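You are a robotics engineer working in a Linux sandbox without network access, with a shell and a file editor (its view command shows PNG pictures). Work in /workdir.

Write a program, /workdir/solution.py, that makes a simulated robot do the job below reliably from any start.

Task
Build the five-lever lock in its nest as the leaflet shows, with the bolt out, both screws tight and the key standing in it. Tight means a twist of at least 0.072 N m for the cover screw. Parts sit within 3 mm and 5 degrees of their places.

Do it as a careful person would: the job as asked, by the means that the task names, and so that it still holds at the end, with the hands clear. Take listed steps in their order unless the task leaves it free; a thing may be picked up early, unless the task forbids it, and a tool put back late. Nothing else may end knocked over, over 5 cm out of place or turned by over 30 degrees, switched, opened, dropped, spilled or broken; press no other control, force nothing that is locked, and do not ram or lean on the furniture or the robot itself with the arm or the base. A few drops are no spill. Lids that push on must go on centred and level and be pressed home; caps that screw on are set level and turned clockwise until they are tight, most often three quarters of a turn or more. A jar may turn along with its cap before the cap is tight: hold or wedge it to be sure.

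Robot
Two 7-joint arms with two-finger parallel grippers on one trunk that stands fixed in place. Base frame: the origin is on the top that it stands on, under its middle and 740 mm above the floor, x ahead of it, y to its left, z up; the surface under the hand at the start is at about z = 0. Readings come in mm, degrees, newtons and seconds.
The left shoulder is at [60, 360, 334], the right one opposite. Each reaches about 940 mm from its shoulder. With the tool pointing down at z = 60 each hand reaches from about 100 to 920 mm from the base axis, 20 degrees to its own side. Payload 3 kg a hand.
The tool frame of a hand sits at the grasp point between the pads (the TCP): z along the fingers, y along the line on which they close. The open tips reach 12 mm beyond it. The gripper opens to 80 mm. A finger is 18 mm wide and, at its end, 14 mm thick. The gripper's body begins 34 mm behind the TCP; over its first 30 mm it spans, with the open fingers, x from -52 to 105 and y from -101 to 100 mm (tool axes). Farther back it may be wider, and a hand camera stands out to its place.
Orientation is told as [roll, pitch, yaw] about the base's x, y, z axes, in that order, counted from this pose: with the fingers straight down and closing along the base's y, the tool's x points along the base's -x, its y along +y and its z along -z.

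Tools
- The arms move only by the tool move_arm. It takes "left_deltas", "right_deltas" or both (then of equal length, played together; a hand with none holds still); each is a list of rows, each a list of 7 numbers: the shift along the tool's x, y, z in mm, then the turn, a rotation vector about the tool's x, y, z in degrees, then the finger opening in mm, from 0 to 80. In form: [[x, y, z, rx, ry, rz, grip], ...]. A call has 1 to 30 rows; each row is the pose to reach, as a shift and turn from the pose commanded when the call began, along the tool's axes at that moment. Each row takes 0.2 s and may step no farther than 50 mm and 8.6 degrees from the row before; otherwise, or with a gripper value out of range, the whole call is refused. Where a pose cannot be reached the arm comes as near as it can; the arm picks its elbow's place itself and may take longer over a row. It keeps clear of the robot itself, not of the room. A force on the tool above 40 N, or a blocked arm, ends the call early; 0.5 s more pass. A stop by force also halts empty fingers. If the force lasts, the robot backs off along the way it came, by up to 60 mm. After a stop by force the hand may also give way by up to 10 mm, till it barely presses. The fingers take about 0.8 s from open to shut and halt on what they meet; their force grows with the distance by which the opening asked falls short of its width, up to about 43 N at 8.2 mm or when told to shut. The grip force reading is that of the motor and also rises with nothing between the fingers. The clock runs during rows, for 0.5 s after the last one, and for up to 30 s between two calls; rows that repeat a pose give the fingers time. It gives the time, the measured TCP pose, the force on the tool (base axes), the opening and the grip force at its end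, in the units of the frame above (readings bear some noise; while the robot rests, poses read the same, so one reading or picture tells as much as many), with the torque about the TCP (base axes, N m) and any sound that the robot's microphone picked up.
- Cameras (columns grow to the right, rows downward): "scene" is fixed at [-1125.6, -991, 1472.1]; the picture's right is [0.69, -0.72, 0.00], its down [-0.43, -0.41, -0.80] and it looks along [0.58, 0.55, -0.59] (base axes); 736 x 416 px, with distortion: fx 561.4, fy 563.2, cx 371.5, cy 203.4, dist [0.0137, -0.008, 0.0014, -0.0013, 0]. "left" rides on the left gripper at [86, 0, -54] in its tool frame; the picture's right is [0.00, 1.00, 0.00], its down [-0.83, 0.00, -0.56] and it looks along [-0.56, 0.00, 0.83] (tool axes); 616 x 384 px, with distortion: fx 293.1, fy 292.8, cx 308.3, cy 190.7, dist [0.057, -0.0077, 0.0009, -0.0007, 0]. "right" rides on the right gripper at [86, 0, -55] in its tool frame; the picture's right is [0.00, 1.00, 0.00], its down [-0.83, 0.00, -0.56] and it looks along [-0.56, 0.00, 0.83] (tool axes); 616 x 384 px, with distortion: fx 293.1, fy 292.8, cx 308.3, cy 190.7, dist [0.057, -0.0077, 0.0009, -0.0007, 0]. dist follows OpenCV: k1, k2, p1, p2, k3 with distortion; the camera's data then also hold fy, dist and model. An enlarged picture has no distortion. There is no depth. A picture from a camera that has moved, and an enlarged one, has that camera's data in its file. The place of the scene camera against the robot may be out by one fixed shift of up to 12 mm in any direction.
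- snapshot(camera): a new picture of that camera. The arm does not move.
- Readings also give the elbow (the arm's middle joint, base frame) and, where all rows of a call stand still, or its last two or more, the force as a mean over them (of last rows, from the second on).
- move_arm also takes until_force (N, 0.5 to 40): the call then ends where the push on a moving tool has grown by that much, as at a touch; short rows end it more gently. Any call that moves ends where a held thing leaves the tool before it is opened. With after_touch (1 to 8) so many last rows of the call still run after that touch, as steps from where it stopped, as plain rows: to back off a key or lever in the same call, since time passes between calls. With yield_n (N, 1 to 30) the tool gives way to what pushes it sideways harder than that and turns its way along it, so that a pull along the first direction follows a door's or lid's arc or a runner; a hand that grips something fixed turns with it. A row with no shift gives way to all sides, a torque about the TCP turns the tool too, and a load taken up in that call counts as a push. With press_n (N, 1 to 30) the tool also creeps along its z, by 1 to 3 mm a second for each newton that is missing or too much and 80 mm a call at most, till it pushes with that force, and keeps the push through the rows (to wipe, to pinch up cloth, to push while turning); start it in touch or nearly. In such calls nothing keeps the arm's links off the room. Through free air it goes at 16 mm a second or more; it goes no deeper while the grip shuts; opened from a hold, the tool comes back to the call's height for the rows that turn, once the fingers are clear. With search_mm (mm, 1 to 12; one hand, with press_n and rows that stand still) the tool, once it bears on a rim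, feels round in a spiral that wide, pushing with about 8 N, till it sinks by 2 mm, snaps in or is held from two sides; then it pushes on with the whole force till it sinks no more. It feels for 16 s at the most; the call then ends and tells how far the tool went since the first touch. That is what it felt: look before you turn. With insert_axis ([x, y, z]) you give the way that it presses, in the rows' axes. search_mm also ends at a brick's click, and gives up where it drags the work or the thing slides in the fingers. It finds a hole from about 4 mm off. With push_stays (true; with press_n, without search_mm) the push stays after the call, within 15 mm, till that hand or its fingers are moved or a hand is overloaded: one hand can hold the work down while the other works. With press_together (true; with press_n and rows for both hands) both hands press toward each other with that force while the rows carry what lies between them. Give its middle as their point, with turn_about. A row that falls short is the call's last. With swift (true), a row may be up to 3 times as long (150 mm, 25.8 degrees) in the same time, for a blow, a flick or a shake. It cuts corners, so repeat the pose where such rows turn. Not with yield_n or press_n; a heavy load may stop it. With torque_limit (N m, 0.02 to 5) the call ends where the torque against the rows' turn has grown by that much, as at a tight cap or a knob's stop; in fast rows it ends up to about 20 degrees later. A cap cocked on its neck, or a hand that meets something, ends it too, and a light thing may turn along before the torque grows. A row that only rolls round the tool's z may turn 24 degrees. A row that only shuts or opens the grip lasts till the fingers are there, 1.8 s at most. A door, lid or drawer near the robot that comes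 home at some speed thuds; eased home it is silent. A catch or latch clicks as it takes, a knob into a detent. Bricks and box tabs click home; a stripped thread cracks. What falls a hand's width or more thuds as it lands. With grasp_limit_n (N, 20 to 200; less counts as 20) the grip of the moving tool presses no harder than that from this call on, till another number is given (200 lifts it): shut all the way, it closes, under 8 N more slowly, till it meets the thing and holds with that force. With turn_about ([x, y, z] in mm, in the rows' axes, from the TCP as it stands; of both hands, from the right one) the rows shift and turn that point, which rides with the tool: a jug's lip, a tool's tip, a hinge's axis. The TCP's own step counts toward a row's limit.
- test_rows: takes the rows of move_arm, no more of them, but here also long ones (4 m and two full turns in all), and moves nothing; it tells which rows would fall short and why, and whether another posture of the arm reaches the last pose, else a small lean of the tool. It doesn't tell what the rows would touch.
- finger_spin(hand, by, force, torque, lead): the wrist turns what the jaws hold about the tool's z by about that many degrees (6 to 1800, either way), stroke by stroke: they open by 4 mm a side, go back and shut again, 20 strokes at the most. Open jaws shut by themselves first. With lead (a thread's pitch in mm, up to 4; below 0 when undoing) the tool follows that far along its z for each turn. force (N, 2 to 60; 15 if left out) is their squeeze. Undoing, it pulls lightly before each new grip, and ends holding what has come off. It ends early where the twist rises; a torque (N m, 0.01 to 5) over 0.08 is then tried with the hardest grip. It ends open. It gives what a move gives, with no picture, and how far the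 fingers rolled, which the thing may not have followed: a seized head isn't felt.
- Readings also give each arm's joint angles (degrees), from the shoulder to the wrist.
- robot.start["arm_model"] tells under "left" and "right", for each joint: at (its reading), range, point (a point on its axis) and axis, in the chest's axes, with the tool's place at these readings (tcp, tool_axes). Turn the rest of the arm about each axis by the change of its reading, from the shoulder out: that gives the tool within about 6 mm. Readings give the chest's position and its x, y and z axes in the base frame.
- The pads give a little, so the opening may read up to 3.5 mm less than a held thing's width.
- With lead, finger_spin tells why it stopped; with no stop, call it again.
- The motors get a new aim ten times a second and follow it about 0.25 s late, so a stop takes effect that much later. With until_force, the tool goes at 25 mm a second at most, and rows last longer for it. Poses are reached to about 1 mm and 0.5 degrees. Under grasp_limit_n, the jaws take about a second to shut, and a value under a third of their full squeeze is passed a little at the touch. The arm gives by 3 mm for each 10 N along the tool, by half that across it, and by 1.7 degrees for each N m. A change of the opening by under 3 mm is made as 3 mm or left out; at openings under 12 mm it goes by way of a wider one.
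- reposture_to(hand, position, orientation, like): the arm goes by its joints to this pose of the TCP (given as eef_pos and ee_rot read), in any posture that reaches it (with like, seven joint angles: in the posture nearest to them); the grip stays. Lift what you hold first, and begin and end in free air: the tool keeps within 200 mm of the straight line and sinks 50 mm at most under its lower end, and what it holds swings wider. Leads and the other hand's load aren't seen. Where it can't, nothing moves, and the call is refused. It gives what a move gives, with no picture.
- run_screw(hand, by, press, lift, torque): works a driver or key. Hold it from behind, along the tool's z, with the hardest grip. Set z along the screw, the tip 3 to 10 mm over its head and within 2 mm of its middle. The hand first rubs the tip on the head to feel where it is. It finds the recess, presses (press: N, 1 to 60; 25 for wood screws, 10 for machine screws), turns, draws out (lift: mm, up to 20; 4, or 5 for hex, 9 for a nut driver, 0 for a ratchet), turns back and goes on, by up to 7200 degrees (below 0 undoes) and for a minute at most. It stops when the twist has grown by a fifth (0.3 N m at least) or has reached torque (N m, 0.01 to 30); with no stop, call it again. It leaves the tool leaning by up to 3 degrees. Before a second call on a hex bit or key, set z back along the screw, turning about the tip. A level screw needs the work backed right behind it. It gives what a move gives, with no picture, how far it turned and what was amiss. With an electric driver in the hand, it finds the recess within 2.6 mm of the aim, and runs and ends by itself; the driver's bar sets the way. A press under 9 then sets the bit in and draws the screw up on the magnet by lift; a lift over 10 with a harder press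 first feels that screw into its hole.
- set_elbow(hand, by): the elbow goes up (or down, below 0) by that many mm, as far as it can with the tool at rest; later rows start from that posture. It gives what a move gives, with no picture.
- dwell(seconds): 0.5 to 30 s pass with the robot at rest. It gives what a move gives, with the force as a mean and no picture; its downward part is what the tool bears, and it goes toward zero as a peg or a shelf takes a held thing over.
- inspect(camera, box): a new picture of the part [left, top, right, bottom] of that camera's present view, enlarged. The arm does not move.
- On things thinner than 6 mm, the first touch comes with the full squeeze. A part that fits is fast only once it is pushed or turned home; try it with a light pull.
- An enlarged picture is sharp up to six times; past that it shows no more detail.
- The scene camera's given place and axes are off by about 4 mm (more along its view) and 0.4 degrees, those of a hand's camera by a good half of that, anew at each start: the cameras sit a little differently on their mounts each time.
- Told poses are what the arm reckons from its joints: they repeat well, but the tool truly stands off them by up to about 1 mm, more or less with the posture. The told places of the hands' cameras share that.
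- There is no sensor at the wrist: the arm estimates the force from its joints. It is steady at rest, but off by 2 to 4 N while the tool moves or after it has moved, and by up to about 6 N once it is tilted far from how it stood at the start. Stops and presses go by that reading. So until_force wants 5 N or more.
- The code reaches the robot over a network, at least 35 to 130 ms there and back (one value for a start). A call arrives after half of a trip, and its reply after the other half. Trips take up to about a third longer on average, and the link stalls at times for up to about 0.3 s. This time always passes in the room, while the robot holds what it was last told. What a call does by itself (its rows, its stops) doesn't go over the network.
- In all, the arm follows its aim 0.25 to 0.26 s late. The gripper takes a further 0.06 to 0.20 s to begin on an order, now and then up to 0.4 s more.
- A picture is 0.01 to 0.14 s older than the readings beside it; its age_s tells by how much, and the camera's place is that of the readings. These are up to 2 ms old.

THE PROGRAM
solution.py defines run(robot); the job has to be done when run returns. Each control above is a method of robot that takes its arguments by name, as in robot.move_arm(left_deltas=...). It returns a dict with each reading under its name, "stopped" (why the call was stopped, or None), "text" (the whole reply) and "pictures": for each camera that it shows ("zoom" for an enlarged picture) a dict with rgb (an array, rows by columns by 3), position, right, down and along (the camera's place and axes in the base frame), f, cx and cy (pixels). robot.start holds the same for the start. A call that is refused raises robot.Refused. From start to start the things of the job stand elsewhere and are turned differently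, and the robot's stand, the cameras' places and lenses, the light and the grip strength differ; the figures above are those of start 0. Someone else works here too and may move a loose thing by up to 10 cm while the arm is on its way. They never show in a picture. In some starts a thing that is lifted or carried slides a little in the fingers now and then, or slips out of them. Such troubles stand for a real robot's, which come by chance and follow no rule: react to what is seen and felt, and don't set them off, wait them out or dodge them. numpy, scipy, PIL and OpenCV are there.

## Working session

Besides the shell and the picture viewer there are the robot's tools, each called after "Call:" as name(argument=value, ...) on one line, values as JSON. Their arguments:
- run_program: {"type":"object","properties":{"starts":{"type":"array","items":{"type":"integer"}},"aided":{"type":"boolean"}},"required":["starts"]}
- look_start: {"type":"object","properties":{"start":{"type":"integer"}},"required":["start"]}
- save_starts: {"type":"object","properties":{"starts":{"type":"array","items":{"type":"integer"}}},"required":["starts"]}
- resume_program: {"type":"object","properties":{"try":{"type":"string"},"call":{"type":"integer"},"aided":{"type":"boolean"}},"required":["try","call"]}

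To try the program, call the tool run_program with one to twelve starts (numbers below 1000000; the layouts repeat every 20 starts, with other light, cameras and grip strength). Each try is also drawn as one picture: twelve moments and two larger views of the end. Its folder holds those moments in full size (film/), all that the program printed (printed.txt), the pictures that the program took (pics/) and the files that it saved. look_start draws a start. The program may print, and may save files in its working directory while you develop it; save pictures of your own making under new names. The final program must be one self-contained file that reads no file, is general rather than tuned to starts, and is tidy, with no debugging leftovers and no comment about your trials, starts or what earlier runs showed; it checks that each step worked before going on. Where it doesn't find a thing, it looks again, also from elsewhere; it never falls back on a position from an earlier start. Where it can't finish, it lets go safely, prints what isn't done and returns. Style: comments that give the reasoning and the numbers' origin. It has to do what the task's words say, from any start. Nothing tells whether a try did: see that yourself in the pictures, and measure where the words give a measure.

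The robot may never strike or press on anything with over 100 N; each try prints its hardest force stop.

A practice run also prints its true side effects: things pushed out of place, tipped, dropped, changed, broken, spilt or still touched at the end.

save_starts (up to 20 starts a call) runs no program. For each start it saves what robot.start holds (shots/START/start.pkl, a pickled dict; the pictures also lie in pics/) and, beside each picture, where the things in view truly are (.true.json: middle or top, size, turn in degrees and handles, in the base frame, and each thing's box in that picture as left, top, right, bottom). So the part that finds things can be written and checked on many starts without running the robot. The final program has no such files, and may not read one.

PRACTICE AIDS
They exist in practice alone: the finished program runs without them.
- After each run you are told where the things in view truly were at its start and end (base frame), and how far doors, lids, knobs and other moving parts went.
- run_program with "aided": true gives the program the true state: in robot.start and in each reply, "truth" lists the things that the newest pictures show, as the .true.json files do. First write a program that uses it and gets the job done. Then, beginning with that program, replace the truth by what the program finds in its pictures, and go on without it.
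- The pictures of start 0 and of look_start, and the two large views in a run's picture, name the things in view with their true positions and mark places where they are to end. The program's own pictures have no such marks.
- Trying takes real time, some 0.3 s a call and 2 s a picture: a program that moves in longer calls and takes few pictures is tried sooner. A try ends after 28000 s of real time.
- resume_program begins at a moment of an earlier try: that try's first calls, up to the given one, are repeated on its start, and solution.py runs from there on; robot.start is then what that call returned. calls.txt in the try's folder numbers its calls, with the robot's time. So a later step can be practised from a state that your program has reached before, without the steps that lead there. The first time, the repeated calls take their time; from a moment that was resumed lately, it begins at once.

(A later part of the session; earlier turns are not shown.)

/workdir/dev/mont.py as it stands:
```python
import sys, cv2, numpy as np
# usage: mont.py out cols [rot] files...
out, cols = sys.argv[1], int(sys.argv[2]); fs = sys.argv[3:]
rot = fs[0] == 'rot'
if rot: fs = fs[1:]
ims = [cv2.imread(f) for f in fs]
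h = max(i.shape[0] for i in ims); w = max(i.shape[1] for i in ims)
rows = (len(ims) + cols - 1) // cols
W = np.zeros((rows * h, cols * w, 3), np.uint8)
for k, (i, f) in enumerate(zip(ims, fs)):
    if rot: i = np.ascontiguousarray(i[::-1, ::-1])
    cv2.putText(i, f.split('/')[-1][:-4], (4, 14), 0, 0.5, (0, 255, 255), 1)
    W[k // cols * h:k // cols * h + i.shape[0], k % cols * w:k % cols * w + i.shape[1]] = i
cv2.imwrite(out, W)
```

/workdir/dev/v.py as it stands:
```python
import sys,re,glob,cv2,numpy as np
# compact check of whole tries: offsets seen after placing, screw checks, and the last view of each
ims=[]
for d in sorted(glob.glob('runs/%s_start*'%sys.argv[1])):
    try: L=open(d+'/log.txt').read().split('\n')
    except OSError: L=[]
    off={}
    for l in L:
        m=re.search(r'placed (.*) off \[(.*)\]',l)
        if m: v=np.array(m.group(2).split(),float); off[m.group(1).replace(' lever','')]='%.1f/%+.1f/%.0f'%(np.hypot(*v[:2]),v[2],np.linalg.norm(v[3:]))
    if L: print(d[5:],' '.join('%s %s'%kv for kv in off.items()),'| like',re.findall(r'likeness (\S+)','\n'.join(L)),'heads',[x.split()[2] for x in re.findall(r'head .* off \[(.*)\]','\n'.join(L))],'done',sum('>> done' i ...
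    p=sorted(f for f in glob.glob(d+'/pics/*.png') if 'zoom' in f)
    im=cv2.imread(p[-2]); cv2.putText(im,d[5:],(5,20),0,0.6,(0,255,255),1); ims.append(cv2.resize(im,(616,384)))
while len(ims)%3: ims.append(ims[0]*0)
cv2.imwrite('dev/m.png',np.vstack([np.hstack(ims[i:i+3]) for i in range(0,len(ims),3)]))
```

```bash
cd /workdir; python3 dev/v.py 067 | cut -c1-330; grep -h -E "drawn|bolt end" runs/067*/log.txt | cut -c1-150; awk '/put in key/{f=1} f' runs/067_start236/log.txt | grep -v -E "settle|limber" | cut -c1-210 | head -70
```

```text
067_start221 bolt 1.0/-0.2/1 red 0.4/+1.3/2 green 1.2/+1.2/2 white 0.9/+0.3/2 blue 1.1/+0.7/2 black 0.8/+0.4/2 curtain 0.7/+0.6/1 cover 0.3/-0.1/0 first screw 0.2/-0.2/0 second screw 0.7/-0.0/5 key 1.5/-0.1/1 | like ['0.99', '1.00'] heads ['4.82', '1.3', '0.33', '0.08', '5.47', '1.9', '0.4', '0.48'] done 14
067_start226 bolt 0.5/-0.5/1 red 1.4/+0.5/2 green 0.4/+0.1/2 white 0.8/+0.4/2 blue 0.6/-0.4/2 black 0.5/-0.1/2 curtain 0.2/-0.0/0 cover 0.5/+0.1/0 first screw 0.4/+0.0/5 second screw 0.5/-0.1/0 key 0.2/+0.1/1 | like ['0.99', '0.99'] heads ['4.84', '1.34', '-0.04', '0.05', '5.15', '1.73', '0.33', '0.07'] done 14
067_start230 bolt 1.1/-0.1/1 red 0.7/+0.7/1 green 1.3/+0.6/2 white 0.7/-0.0/2 blue 1.1/+0.7/2 black 0.4/-0.2/3 curtain 0.2/+0.0/0 cover 0.6/+0.1/1 first screw 0.3/+0.0/2 second screw 0.1/+0.1/0 key 0.5/-0.5/1 | like ['0.99', '0.99'] heads ['4.88', '1.3', '-0.04', '0.06', '5.17', '1.73', '0.19', '0.5'] done 14
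067_start233 bolt 0.8/-0.4/1 red 0.5/+0.3/1 green 0.3/+0.6/1 white 0.2/-0.0/1 blue 0.3/+0.4/2 black 0.1/+0.5/2 curtain 0.8/-0.0/1 cover 0.7/+0.1/1 first screw 0.0/-0.1/1 second screw 0.8/-0.4/1 key 0.1/-0.3/1 | like ['0.99', '1.00'] heads ['4.87', '1.2', '-0.01', '0.32', '5.13', '1.5', '0.18', '0.59'] done 14
067_start236 bolt 1.7/-0.7/1 red 1.1/+0.6/2 green 0.0/+0.5/2 white 0.4/+0.6/2 blue 0.3/-0.1/2 black 0.0/-0.5/2 curtain 0.4/-0.1/0 cover 0.6/+0.0/0 first screw 0.2/+0.0/0 second screw 0.3/+0.0/5 key 0.2/-0.5/4 | like ['0.99', '0.99'] heads ['4.87', '1.69', '0.13', '0.32', '4.99', '1.95', '0.19', '0.8'] done 14
067_start237 bolt 0.9/-0.6/0 red 0.5/+0.5/2 green 0.4/+0.7/3 white 0.4/+0.4/3 blue 0.2/+0.1/2 black 0.4/-0.0/2 curtain 0.1/-0.4/0 cover 0.2/-0.2/0 first screw 0.3/-0.0/3 second screw 0.7/-0.1/5 key 0.5/-0.2/2 | like ['0.73', '0.99', '0.99'] heads ['4.73', '1.15', '1.54', '0.21', '0.36', '5.13', '2.06', '0.45', '0.05'] done 14
067_start239 bolt 0.7/-0.3/0 red 1.5/+0.4/2 green 1.3/+1.2/2 white 1.3/+0.1/3 blue 0.9/-0.1/2 black 0.6/-0.4/2 curtain 1.2/-0.3/0 cover 0.2/-0.2/0 first screw 0.8/+0.1/3 second screw 0.3/-0.4/1 key 0.1/-0.6/0 | like ['0.99', '0.99'] heads ['4.89', '1.64', '0.28', '0.03', '5.08', '1.78', '0.15', '0.14'] done 14
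  68.8   drawn right [316.9 152.4  33.7] miss [0. 0. 0.] F [-2.0, 0.9, -1.1] gap 35.6 32.8 q [ 47  38  13 112  14  43  46] ["stopped in row 5 (right h
 946.6   bolt end 0.95 0.29
  65.7   drawn right [311.4 101.8  33. ] miss [ 0.  -0.9  0.2] F [1.7, -2.3, -0.4] gap 35.7 42.9 q [ 45  31  19 128 -83  36 -44] []
 970.2   bolt end 0.81 0.14
  84.3   drawn left [313.1   9.3  30.8] miss [ 0.01 -1.2  -0.1 ] F [2.6, -3.6, -1.5] gap 3.6 38.0 q [108  43 -33 127 143 -13 -61] []
 678.2   bolt end 0.90 0.23
 105.3   drawn right [315.  152.8  32.5] miss [-1.08 -1.38  1.43] F [1.3, -4.8, 0.3] gap 35.7 36.4 q [ 48  38  13 112  14  43  46] []
 945.8   bolt end 1.00 0.31
  75.7   drawn left [315.  103.   33.2] miss [-0.1 -0.8 -0. ] F [3.7, -3.9, 2.1] gap 35.8 22.4 q [  20   21   18  145   18   40 -159] ['head pan, tilt
1428.8   bolt end 1.00 0.32
  69.4   drawn right [314.    2.3  31.2] miss [0. 0. 0.] F [-1.3, -2.0, 0.9] gap 35.7 27.4 q [ 32  24  19 142 -86  23 -48] ["stopped in row 5 (right h
1507.6   bolt end 0.96 0.28
  70.0   drawn left [315.6 102.7  33.5] miss [ 0.3 -1.3  0.1] F [0.2, -3.5, -3.9] gap 35.7 41.8 q [ 20  18  20 151  15  28  26] []
 760.6   bolt end 0.89 0.22
 860.4 ===== put in key t 860.4
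 860.4 cpu 137
 860.4   plan key left hold (0, 0, 63.1) pitch -30 yaw -90 -> -89 lean 30 cost 4.3 room 29.9 26.4 
 886.3    ! left [ 307.3 -323.7  131.7] miss [ 1.34 -1.6   2.89] F [-2.2, -2.1, 2.5] gap 40.0 0.2 q [ 45  42  26 106 -14   9 -16] ['head pan, tilt: [7.2, 69.4]']
 887.1    103_key q 0.94 [ 266.54 -323.71    3.52    1.29   -1.59  -89.94] 
 888.8    104_key_stereo q 0.89 [ 266.55 -322.96    3.77    1.01   -1.29  -89.63] flat
 894.9   grip short -0.0 off [ 0.22  0.29 -0.08] left [ 265.2 -320.5   75.7] miss [ 0.28  0.23 -0.18] F [-1.2, -0.7, 3.2] gap 24.6 22.0 q [ 53  45  18 108 -16   1 -11] ['head pan, tilt: [7.2, 69.4]']
 903.6    ! left [253.1  23.7 136.1] miss [  6.77 -24.95  -1.24] F [-1.3, -1.4, 2.2] gap 24.6 22.4 q [-12  10  49 165 -61 -19   7] ['head pan, tilt: [7.2, 69.4]', "stopped in row 3 (left hand): the arm was bloc
 903.6 >> the left arm was stopped on its way
 913.0    ! left [ 265.6 -321.2   75.5] miss [ 0.4 -0.7  1.7] F [-1.2, -3.1, 3.1] gap 24.6 21.9 q [ 50  47  21 106 -30   2   1] ['head pan, tilt: [7.2, 69.4]', "stopped in row 13 (left hand): the force on the t
 916.0    test left left hand would fall short: row 8 (row 8: the arm would meet the other arm; short by 63.0 mm and 0.0 degrees; another posture of the arm reaches the last pose)
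 920.5    foretold [ 60.  39.  15.  90. -16.  46.  30.] [ 39.  47.  41.  89. -40.  53.  43.]
 926.4    105_round_key truth
 926.4    106_key q 0.97 [ 266.08 -322.64    4.21   -1.98   -2.24   90.06] 
 930.6    107_key_stereo q 0.93 [ 266.64 -322.93    4.48   -2.6    -2.46   90.03] TILTED (flat 0.75)
 930.6   look_round 1.78
 930.6   plan key left hold (0, 0, 63.1) pitch 20 yaw 99 -> -80 lean 34 cost 4.6 room 23.2 13.8 
 930.6    uneasy left 2.0 [  30.   49.   48.  101.   -8.   33. -196.]
 930.6    test left left hand would fall short: row 5, 6, 7, 8, 9, 10, 11, 12, 13, 14, 15, 16 (row 5: the arm would meet the other arm; short by 3.0 mm and 8.0 degrees; another posture of the arm reaches the la
 930.6   plan key left hold (0, 0, 63.1) pitch 40 yaw 109 -> -69 lean 47 cost 4.6 room 23.2 13.6 
 930.6    uneasy left 3.3 [  19.   54.   55.  117.   -8.    3. -202.]
 930.6    uneasy left 3.3 [  19.   54.   55.  117.   -8.    3. -202.]
 930.6   plan key left hold (0, 0, 63.1) pitch 10 yaw 94 -> -85 lean 30 cost 4.7 room 23.2 14.1 
 930.6    uneasy left 1.5 [  52.   42.   23.   92.   15.   49. -209.]
 930.6    test left left hand would fall short: row 5, 6, 7, 8, 9, 10, 11, 12, 13, 14, 15, 16 (row 5: the arm would meet the other arm; short by 6.0 mm and 13.0 degrees; another posture of the arm reaches the l
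 930.6   plan key left hold (0, 0, 63.1) pitch 30 yaw 104 -> -75 lean 40 cost 4.8 room 23.2 13.7 
 930.6    uneasy left 2.4 [  26.   50.   51.  109.   -6.   18. -199.]
 930.6    test left left hand would fall short: row 5, 6, 7, 8, 9, 10, 11, 12, 13, 14, 15, 16 (row 5: the arm would meet the other arm; short by 2.0 mm and 5.0 degrees; another posture of the arm reaches the la
 930.6   plan key left hold (0, 0, 63.1) pitch 0 yaw 90 -> -90 lean 28 cost 4.9 room 23.2 13.6 
 930.6    test left left hand would fall short: row 6, 7, 8, 9 (row 6: the arm would meet the other arm; short by 10.0 mm and 23.0 degrees; another posture of the arm reaches the last pose)
 930.6    test left left hand would fall short: row 6, 7, 8, 9 (row 6: the arm would meet the other arm; short by 10.0 mm and 23.0 degrees; another posture of the arm reaches the last pose)
 930.6   plan key left hold (0, 0, 63.1) pitch 46 yaw 113 -> -64 lean 52 cost 5.1 room 23.2 13.6 
 930.6    uneasy left 4.2 [  13.   65.   57.  112.  -61.    1. -161.]
 930.6    uneasy left 4.2 [  13.   65.   57.  112.  -61.    1. -161.]
 930.6   plan key left hold (0, 0, 63.1) pitch 30 yaw 90 -> -88 lean 30 cost 5.1 room 27.3 24.5 
 930.6    test left left hand would fall short: row 6, 7, 8, 9, 10, 11, 12, 13, 14, 15, 16, 17, 18, 19, 20, 21, 22, 23, 24, 25 (row 6: the arm would meet the other arm; short by 3.0 mm and 12.0 degrees; another
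 930.6    test left left hand would fall short: row 6, 7, 8, 9, 10, 11, 12, 13, 14, 15, 16 (row 6: the arm would meet the other arm; short by 3.0 mm and 12.0 degrees; another posture of the arm reaches the last
 930.6   plan key left hold (0, 0, 63.1) pitch 40 yaw 90 -> -87 lean 40 cost 5.4 room 28.4 24.4 
 930.6    test left left hand would fall short: row 6, 7, 8, 9, 10, 11, 12, 13, 14, 15, 16, 17, 18, 19, 20, 21, 22, 23, 24, 25, 26, 27 (row 6: the arm would meet the other arm; short by 7.0 mm and 20.0 degrees;
 930.6    test left left hand would fall short: row 6, 7, 8, 9, 10, 11, 12, 13, 14, 15, 16 (row 6: the arm would meet the other arm; short by 7.0 mm and 20.0 degrees; another posture of the arm reaches the last
 930.6   plan key left hold (0, 0, 63.1) pitch 46 yaw 90 -> -87 lean 46 cost 6.0 room 29.2 24.4 
 930.6    uneasy left 0.9 [  53.   39.   18.  120.  -23.  -21. -183.]
 930.6    test left left hand would fall short: row 4, 5, 6, 7, 8, 9, 10, 11, 12, 13, 14, 15, 16 (row 4: the arm is stretched; short by 6.0 mm and 16.0 degrees; another posture of the arm reaches the last pose)
 930.6   plan key left hold (0, 0, 63.1) pitch 20 yaw 90 -> -89 lean 20 cost 6.6 room 26.5 24.6 
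 930.6    test left left hand would fall short: row 6, 7, 8, 9, 10, 11, 12, 13, 14, 15, 16, 17, 18, 19, 20, 21, 22, 23 (row 6: the arm would meet the other arm; short by 5.0 mm and 15.0 degrees; another posture
 930.6    test left left hand would fall short: row 6, 7, 8, 9, 10, 11, 12, 13, 14, 15, 16 (row 6: the arm would meet the other arm; short by 5.0 mm and 15.0 degrees; another posture of the arm reaches the last
 930.6   plan key right hold (0, 0, 63.1) pitch -30 yaw -76 -> 105 lean 40 cost 6.6 room 23.2 13.7 
 930.6    uneasy right 0.9 [-14. -10.  34. 165. -19.  56. 117.]
 930.6    uneasy right 0.9 [-14. -10.  34. 165. -19.  56. 117.]
 930.6   plan key left hold (0, 0, 63.1) pitch -10 yaw -86 -> 95 lean 30 cost 6.9 room 23.2 14.1 
 981.8    108_key q 0.95 [ 266.79 -323.32    3.22   -2.46   -2.57   90.3 ] 
 982.9    109_key_stereo q 0.95 [ 266.5  -323.7     2.72   -2.41   -2.61   89.85] TILTED (flat 0.90)
 989.6   grip short -0.1 off [-0.29  0.34  0.03] left [ 266.4 -323.3   72.3] miss [ 0.32 -0.29 -0.04] F [0.0, 1.4, 1.9] gap 24.9 21.9 q [ 52  52  21  85  14  47 -32] ['head pan, tilt: [7.2, 69.4]']
1004.5    111_case q 0.81 [302.96  47.68   0.12   0.11   0.03 -89.88] change [-0.42 -2.46 -0.33 -0.01  0.21  0.11]
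1004.5    112_key_held q 0.72 [286.21  46.33  51.    -0.7   -0.07 -91.22] change [-0.04  0.   -0.01  0.62  1.04  0.89] slid q 0.73 [-0.01  0.03 -0.6   0.35  0.49  0.65]
1009.2    ! left [280.5  45.7 109.6] miss [ 0.1  -0.11 28.78] F [-1.2, -2.1, 2.0] gap 24.9 21.6 q [  30    3   31  155  -63   36 -149] ['head pan, tilt: [7.2, 69.4]', "stopped in row 6 (left hand): the force on
1010.4    ! left [280.5  45.5 109.7] miss [ 0.   -0.2  30.04] F [-0.1, -1.4, 1.3] gap 24.9 22.1 q [  30    3   31  155  -63   36 -149] ['head pan, tilt: [7.2, 69.4]', "stopped in row 3 (left hand): the force on
1010.4   seat caught [ 0.1  -0.31 29.04]
1027.7    ! left [280.1  47.4 102.9] miss [-0.4  1.9 -6.8] F [-5.0, -4.4, 7.2] gap 24.6 22.0 q [  30    4   31  155  -66   36 -147] ['the left tool went since the first touch: [-0.5, 1.8, -6.8]', 'head pan, til
1027.7    felt left [280.1  47.4 102.9] miss [0. 0. 0.] F [-5.0, -4.4, 7.2] gap 24.6 22.0 q [  30    4   31  155  -66   36 -147] ['the left tool went since the first touch: [-0.5, 1.8, -6.8]', 'head pan, tilt: 
1027.7   seat off [-0.3   1.59 22.24]
1033.1    114_case q 0.84 [302.89  47.86   0.28   0.05   0.15 -89.82] change [-0.17 -0.07  0.16 -0.12  0.04  0.06]
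1033.1    115_key_held q 0.46 [280.34  44.55  56.5   -0.41  -1.1  -90.82] change [-6.39  0.13 -3.69  0.56  1.76 -0.19] slid q 0.46 [-6.39  0.13 -3.69  0.56  1.76 -0.19]
1041.5    ! left [283.8  46.  107.1] miss [-0.29 -0.78 32.84] F [-1.4, -3.3, 0.4] gap 24.6 21.8 q [  30    4   31  154  -61   38 -150] ['head pan, tilt: [7.2, 69.4]', "stopped in row 3 (left hand): the force on
1042.6    ! left [283.9  45.7 107.1] miss [ 0.1  -0.3  33.65] F [-0.6, -3.0, 1.4] gap 24.6 22.2 q [  30    4   31  154  -61   38 -150] ['head pan, tilt: [7.2, 69.4]', "stopped in row 2 (left hand): the force on
1042.6   seat caught [-0.22 -0.74 32.65]
1049.1    ! left [281.3  42.9 100.6] miss [-2.6 -2.8 -6.5] F [0.7, -2.0, 3.1] gap 24.6 21.5 q [  30    6   31  153  -62   38 -149] ['the left tool went since the first touch: [-2.7, -2.9, -6.6]', 'head pan, til
1049.1    felt left [281.3  42.9 100.6] miss [0. 0. 0.] F [0.7, -2.0, 3.1] gap 24.6 21.5 q [  30    6   31  153  -62   38 -149] ['the left tool went since the first touch: [-2.7, -2.9, -6.6]', 'head pan, tilt: 
1049.1   seat off [-2.82 -3.54 26.15]
1054.2    117_case q 0.87 [303.16  47.88   0.15  -0.     0.07 -90.  ] change [-0.02  0.26 -0.13  0.02 -0.08 -0.18]
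```

View /workdir/dev/m.png

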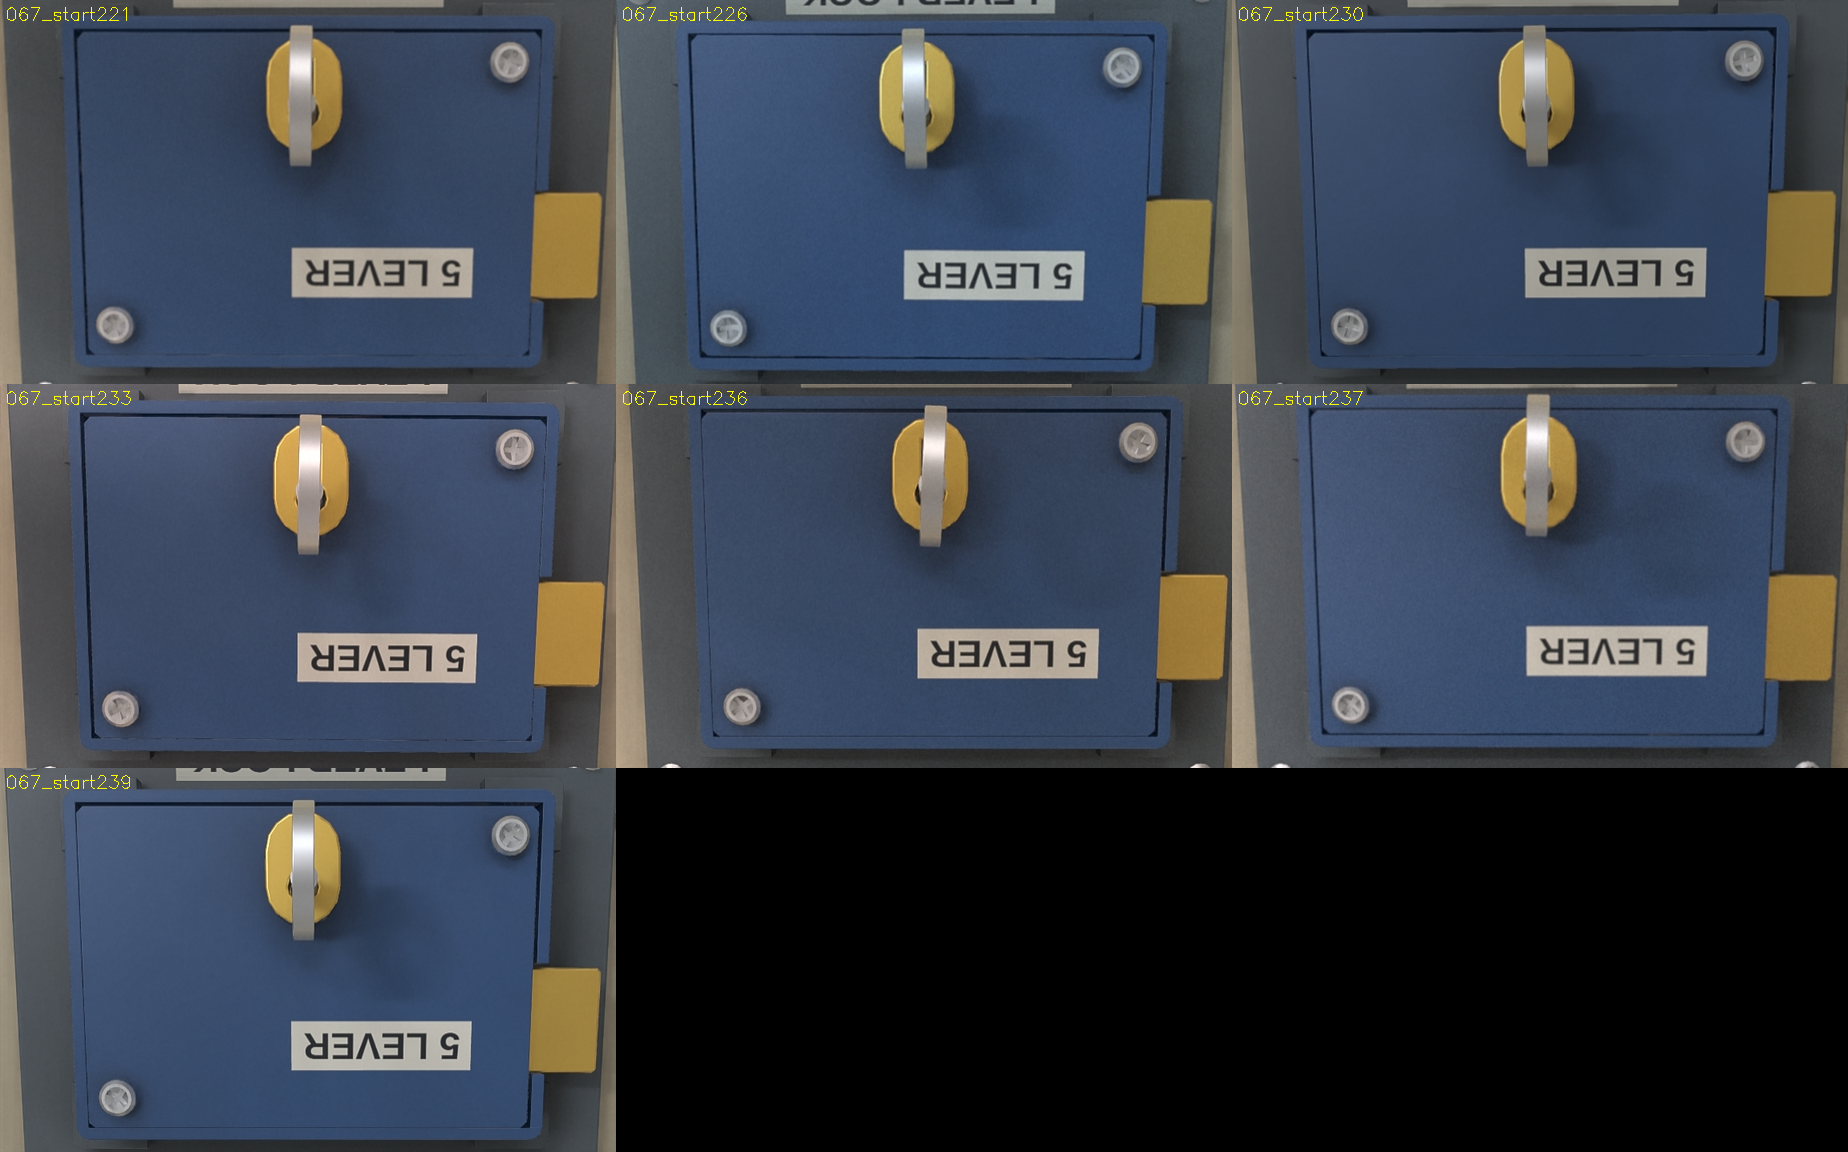

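```bash
cd /workdir; awk '/put in key/{f=1} f' runs/067_start236/log.txt | grep -v -E "settle|limber|test left|uneasy|plan key|   ! " | sed -E "s/'head pan, tilt[^']*',?//" | cut -c1-170 | tail -n +26 | head -50; grep -B3 -A2 -E "above 40|over 40|40 N" runs/067_start239/log.txt | sed -E "s/'head pan, tilt[^']*',?//" | cut -c1-330
```

```text
1054.2    118_key_held q 0.64 [288.03  48.07  53.38   5.06  -2.74 -87.82] change [-2.43 -0.13 -1.26  0.99 -1.88 -5.2 ] slid q 0.64 [-2.43 -0.13 -1.26  0.99 -1.88 -5.2 ]
1062.1   seat caught [ 0.31 -0.15 33.05]
1077.5    felt left [286.6  47.2  89.7] miss [0. 0. 0.] F [-2.0, -2.5, 1.6] gap 24.9 22.3 q [  28    8   30  153  -61   34 -154] ['the left tool went since the first touc
1077.5   seat off [ 1.31  0.35 17.95]
1079.1 >> the key does not go into its place
1102.0    119_round_key truth
1102.0    120_key q 0.73 [ 194.13 -320.89   11.12   49.93   29.45   31.08] 
1115.3    121_key_stereo q 0.49 [ 192.18 -320.83    1.91   51.63   29.86   30.46] TILTED (flat 0.18)
1115.3   look_round
1135.0    122_round_key truth
1135.0    123_key q 0.90 [ 238.25 -377.81    3.73  -35.88  -85.31  -44.17] 
1143.6    124_key_stereo q 0.81 [ 238.44 -377.67    2.09  -39.82  -83.62  -39.8 ] flat
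1143.6   look_round 1.62
1172.1   drag key right [array([ 27.  , -46.77,   0.  ])] from [ 216.96 -351.33   19.92] yaw -53 lean 53 0 1.5
1222.1   pressed right [ 217.2 -351.7   19.9] miss [0. 0. 0.] F [2.0, 1.0, 0.6] gap 0.0 16.9 q [-18  20  -1 164  35  50  -3] [ "stopped in row 8 (right hand): the force o
1225.2   slid right [ 225.6 -367.1   19.8] miss [0. 0. 0.] F [-0.5, 3.0, 2.3] gap 0.0 17.5 q [-19  20  -2 162  33  52  -2] [ "stopped in row 12 (right hand): the force on
1231.4    125_round_key truth
1231.4    126_key q 0.84 [ 245.62 -389.22    2.97  -40.95  -82.87  -38.83] 
1236.4    127_key_stereo q 0.77 [ 245.55 -389.24    3.58  -39.91  -83.37  -40.03] flat
1236.4   look_round 1.55
1275.2    128_key q 0.77 [ 242.68 -389.14    2.54  -37.77  -84.38  -43.24] 
1276.8    129_key_stereo q 0.84 [ 244.02 -388.38    3.31  -37.53  -84.91  -42.26] TILTED (flat 0.65)
1282.3   grip short -0.5 off [ 0.02 -0.73  0.43] left [ 205.7 -339.2   15.5] miss [0.1  0.75 0.72] F [1.1, 1.1, 2.7] gap 24.6 22.1 q [  61   73   23   50    0   78 -131] 
1293.9    130_key_held q 0.73 [ 399.03 -291.51    8.08   72.34  -65.03   68.78] change [ 1.15  2.    0.46 -1.93  1.13 -3.65] slid q 0.73 [ 1.15  2.    0.46 -1.93  1.13 -3
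1353.9    131_key q 0.86 [ 402.7  -292.72    3.     67.93  -69.43   65.99] 
1355.4    132_key_stereo q 0.90 [ 402.71 -292.9     3.5    68.5   -68.41   65.09] TILTED (flat 0.83)
1360.8   grip short 0.7 off [-0.91  0.43 -0.59] right [ 399.2 -355.    13.8] miss [-0.39  0.93 -1.43] F [0.2, 1.1, 0.8] gap 24.6 21.7 q [  0  19  -1 163  -5  -2 -83] []
1365.5    133_key_held q 0.96 [ 381.95 -297.19    7.67   90.88  -49.58   89.05] change [-0.61  0.05  0.05 -1.73  0.31  2.02] slid q 0.96 [-0.63  0.03  1.48 -1.9  -0.1   2
1385.3    134_key q 0.72 [ 380.65 -295.56    3.05   90.79  -50.95   90.21] 
1387.0    135_key_stereo q 0.72 [ 380.68 -295.61    3.09   90.54  -52.09   90.97] flat
1393.0   grip short 0.3 off [ 0.14  0.03 -0.32] right [ 413.6 -352.3   15.8] miss [ 0.09 -0.1  -0.13] F [1.3, 2.8, -1.6] gap 24.6 22.1 q [ 37  40 -46 136  63  76  -2] []
1407.8    137_case q 0.77 [304.43  45.53   0.4   -0.1    0.03 -90.  ] change [ 2.35  1.28  0.25 -0.04 -0.09  0.  ]
1407.8    138_key_held q 0.84 [285.27  47.66  49.24   1.44   0.72 -90.53] change [ 0.6  -0.11  0.01  0.49 -1.05 -0.74] slid q 0.85 [ 0.55 -0.11  0.54  0.61 -0.32 -0.76]
1416.5   seat off [-0.31  0.34 -0.39]
1419.9    139_key q 0.86 [285.45  44.77  10.95  -0.51  -0.75 -93.45] 
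1419.9   placed key off [-0.23  0.   -0.47  0.24 -0.75 -3.46]
1419.9 >> done: put in the key
1419.9 ===== check bolt t 1419.9
1419.9 cpu 357
1428.8    140_case q 0.83 [304.08  47.96   0.94   0.05   0.05 -90.07] change [-2.43 -0.36  0.54  0.08  0.1  -0.07]
1428.8   bolt end 1.00 0.32
1428.8 >> done: check the bolt
 290.5   seat off [ 0.4  -0.25 -0.39]
 300.7    ! left [313.6  23.1  44.7] miss [-0.17 -0.35  1.44] F [-2.0, 1.4, 1.6] gap 0.0 32.0 q [ 26  20  21 149 -30  14 -75] ["stopped in row 9 (left hand): the force on the tool changed by as much as was asked; the commanded pose now lies on the row's line, as far along as the tool got"]
 300.7   pressed left [313.6  23.1  44.7] miss [0. 0. 0.] F [-2.0, 1.4, 1.6] gap 0.0 32.0 q [ 26  20  21 149 -30  14 -75] ["stopped in row 9 (left hand): the force on the tool changed by as much as was asked; the commanded pose now lies on the row's line, as far along as the tool got"]
 302.8    ! left [317.3  20.   44.9] miss [ 0.68 -0.12  1.01] F [-0.9, 0.3, 0.3] gap 0.0 0.1 q [ 25  20  22 148 -29  15 -76] ['stopped in row 7 (left hand): the force on the tool passed its limit at 40 N (the readings are from after the stop); the commanded pose is now the measured one']
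 302.8   slid left [317.3  20.   44.9] miss [0. 0. 0.] F [-0.9, 0.3, 0.3] gap 0.0 0.1 q [ 25  20  22 148 -29  15 -76] ['stopped in row 7 (left hand): the force on the tool passed its limit at 40 N (the readings are from after the stop); the commanded pose is now the measured one']
 306.9    ! left [313.3  23.2  44.8] miss [-0.47 -0.25  1.94] F [-2.1, 1.0, 1.7] gap 0.0 0.1 q [ 25  20  22 149 -30  14 -75] ["stopped in row 9 (left hand): the force on the tool changed by as much as was asked; the commanded pose now lies on the row's line, as far along as the tool got"]
 306.9   pressed left [313.3  23.2  44.8] miss [0. 0. 0.] F [-2.1, 1.0, 1.7] gap 0.0 0.1 q [ 25  20  22 149 -30  14 -75] ["stopped in row 9 (left hand): the force on the tool changed by as much as was asked; the commanded pose now lies on the row's line, as far along as the tool got"]
```

```bash
cd /workdir; python3 dev/mont.py dev/m2.png 3 runs/067_start236/{103_key,105_round_key,106_key,107_key_stereo,109_key_stereo,112_key_held}.jpg
```

```text
(no output)
```

View /workdir/dev/m2.png

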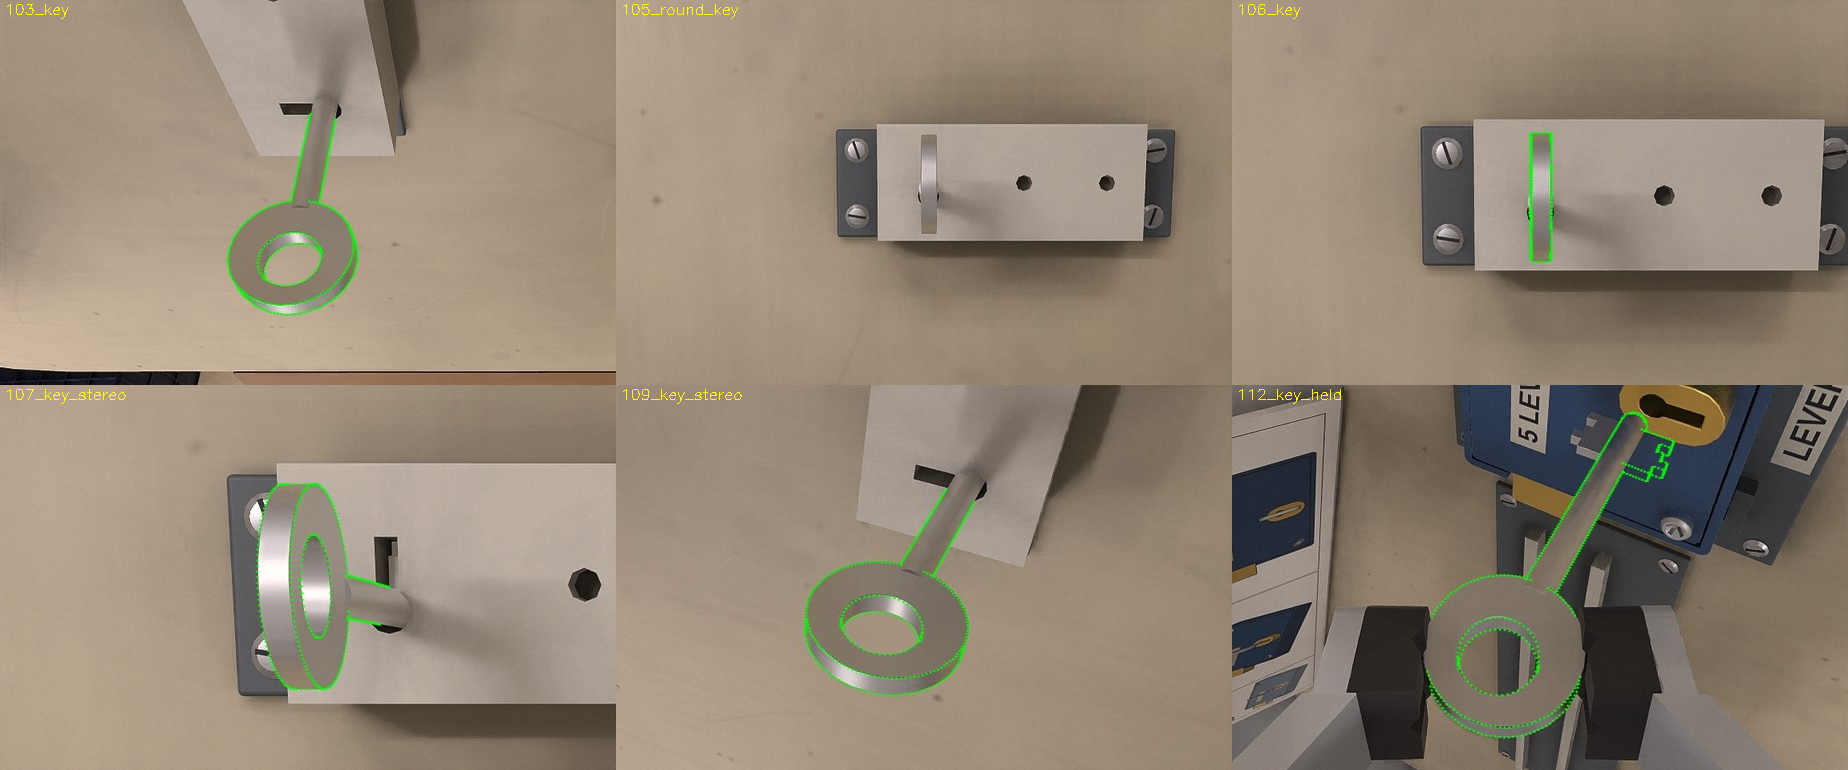

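```bash
cd /workdir; grep -H -E "passed its limit" runs/0[4-6]*/log.txt | grep " ! " | sed -E "s/'head pan, tilt[^']*',?//; s/\/log.txt//; s/runs\///; s/ \(the readings.*//; s/the force on the tool passed its limit//; s/ +/ /g" | cut -c1-190 | tail -30; grep -c "slid left\|slid right" runs/06[4-7]*/log.txt | awk -F: '{s+=$2} END {print s}'; grep -E "pressed|slid (left|right)" runs/064_start203/log.txt | cut -c1-140
```

```text
045_start25: 616.6 ! right [257.1 54.9 48.3] miss [-12.63 11.11 1.6 ] F [1.5, -0.6, -0.9] gap 3.7 0.1 q [ 10 32 46 140 -53 26 13] ['stopped in row 16 (right hand): at 50 N
047_start120: 118.3 ! right [ 627.1 -480.1 350.2] miss [ -21.14 -159.45 28.2 ] F [-0.8, 0.3, -0.6] gap 37.6 0.0 q [ 8 6 -21 108 0 68 -41] ['stopped in row 17 (right hand): at 40 N
047_start120: 123.7 ! right [ 628.6 -475. 349.9] miss [ 168.22 -589.48 89.12] F [-2.5, 1.0, -0.2] gap 37.6 0.0 q [ 8 6 -20 108 1 68 -42] ['stopped in row 4 (right hand): at 40 N
047_start120: 129.4 ! right [ 629.3 -468.5 348.1] miss [ 190.66 -602.81 91.13] F [-4.6, 0.8, 1.8] gap 37.6 0.1 q [ 9 6 -20 109 1 66 -42] ['stopped in row 4 (right hand): at 40 N
047_start120: 135.3 ! right [ 631.4 -449. 348. ] miss [ 194.23 -584.25 91.47] F [-6.1, 2.1, 0.2] gap 37.6 0.1 q [ 10 4 -19 112 0 63 -42] ['stopped in row 4 (right hand): at 40 N
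047_start120: 140.7 ! right [ 630. -458.7 347.4] miss [ 197.22 -596.87 90.9 ] F [0.3, -0.9, 1.0] gap 37.6 0.0 q [ 9 5 -19 111 1 65 -43] ['stopped in row 4 (right hand): at 40 N
047_start120: 146.7 ! right [ 630.8 -453.7 346.2] miss [ 195.88 -590.33 89.85] F [-0.2, -0.6, 0.1] gap 37.6 0.0 q [ 9 4 -19 112 2 63 -44] ['stopped in row 4 (right hand): at 40 N
047_start120: 154.9 ! right [ 631.8 -450.3 346. ] miss [ 138.52 -585.97 94.98] F [-1.5, 0.1, -1.1] gap 37.6 0.2 q [ 9 4 -19 112 2 62 -42] ['stopped in row 4 (right hand): at 40 N
047_start120: 161.1 ! right [ 631.8 -443.6 345.1] miss [ 198.66 -581.7 89.1 ] F [-3.9, 1.1, -2.0] gap 37.6 0.1 q [ 9 4 -18 112 2 62 -43] ['stopped in row 4 (right hand): at 40 N
047_start120: 169.3 ! right [ 633.4 -436.7 344.2] miss [ 142.66 -574.37 93.49] F [-2.4, 1.3, -1.6] gap 37.6 0.0 q [ 10 4 -18 112 1 62 -40] ['stopped in row 4 (right hand): at 40 N
047_start120: 174.2 ! right [ 632.7 -431.3 343.2] miss [ 225.1 -589.72 91.5 ] F [-1.7, 2.0, -1.0] gap 37.6 0.1 q [ 10 4 -18 113 1 62 -41] ['stopped in row 4 (right hand): at 40 N
047_start120: 182.6 ! right [ 635.8 -416.2 341.4] miss [ 148.17 -556.27 91.22] F [-0.4, 0.5, -0.3] gap 37.6 0.1 q [ 11 4 -17 113 1 61 -37] ['stopped in row 4 (right hand): at 40 N
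047_start120: 188.5 ! right [ 635.1 -407.6 340.5] miss [ 231.53 -568.71 89.41] F [-0.6, 0.3, -1.2] gap 37.6 0.1 q [ 11 3 -16 114 1 60 -37] ['stopped in row 4 (right hand): at 40 N
051_start138: 299.9 ! left [291.7 175.7 26.5] miss [ 0.03 -2.91 1.02] F [-1.8, -1.6, 2.4] gap 30.2 0.4 q [ 16 14 19 161 15 24 19] ['stopped in row 1 (left hand): at 43 N
058_start168: 82.4 ! right [287.8 290.8 24.6] miss [0.02 0.04 1.77] F [1.0, -0.5, 0.4] gap 30.9 0.1 q [ 52 52 21 90 -26 42 -97] ['stopped in row 1 (right hand): at 40 N
061_start177: 67.8 ! right [315.6 -54. 44.5] miss [-1.8 -1.7 1.4] F [0.7, 1.7, 1.2] gap 0.2 0.2 q [ 37 16 10 154 -15 10 61] ['stopped in row 17 (right hand): at 40 N
064_start203: 287.8 ! left [314.5 71.3 45. ] miss [-1.5 1.3 1.99] F [1.0, 0.8, 0.1] gap 0.0 0.1 q [ 29 15 14 156 -22 10 65] [ 'stopped in row 5 (left hand): at 40 N
067_start239: 302.8 ! left [317.3 20. 44.9] miss [ 0.68 -0.12 1.01] F [-0.9, 0.3, 0.3] gap 0.0 0.1 q [ 25 20 22 148 -29 15 -76] ['stopped in row 7 (left hand): at 40 N
110
 286.2   pressed left [313.   73.   44.5] miss [0.03 0.16 0.75] F [2.6, 1.9, 1.6] gap 0.0 23.4 q [ 30  15  14 157 -23   9  65] ['head pan, t
 287.8   slid left [314.5  71.3  45. ] miss [0. 0. 0.] F [1.0, 0.8, 0.1] gap 0.0 0.1 q [ 29  15  14 156 -22  10  65] ['head pan, tilt: [16.9
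 292.1   pressed left [312.9  72.6  44.5] miss [0. 0. 0.] F [1.0, 1.8, 0.4] gap 0.0 0.0 q [ 30  15  14 157 -23   9  65] ['head pan, tilt: [1
 293.8   slid left [311.3  74.9  44.6] miss [ 1.4  -0.7   1.61] F [2.7, 1.0, 5.0] gap 0.0 0.2 q [ 30  15  13 157 -23   9  66] ['head pan, ti
 298.8   pressed left [312.9  72.9  44.9] miss [0.58 0.45 1.72] F [1.2, 2.1, 2.9] gap 0.1 0.4 q [ 30  15  14 157 -22   9  65] ['head pan, ti
 300.4   slid left [311.7  70.6  44.7] miss [1.8 0.7 1.3] F [4.3, 2.2, 1.9] gap 0.2 1.0 q [ 30  15  14 156 -23   9  66] ['head pan, tilt: [1
 304.5   pressed left [313.4  73.1  44.6] miss [0.43 0.26 1.35] F [0.4, 0.8, 4.4] gap 0.0 0.3 q [ 30  15  14 157 -22   9  65] ['head pan, ti
 306.1   slid left [316.4  76.   44.7] miss [ 0.  -0.1  1.6] F [-0.9, 0.3, 3.3] gap 0.0 0.1 q [ 29  15  14 157 -22   9  64] ['head pan, tilt
```

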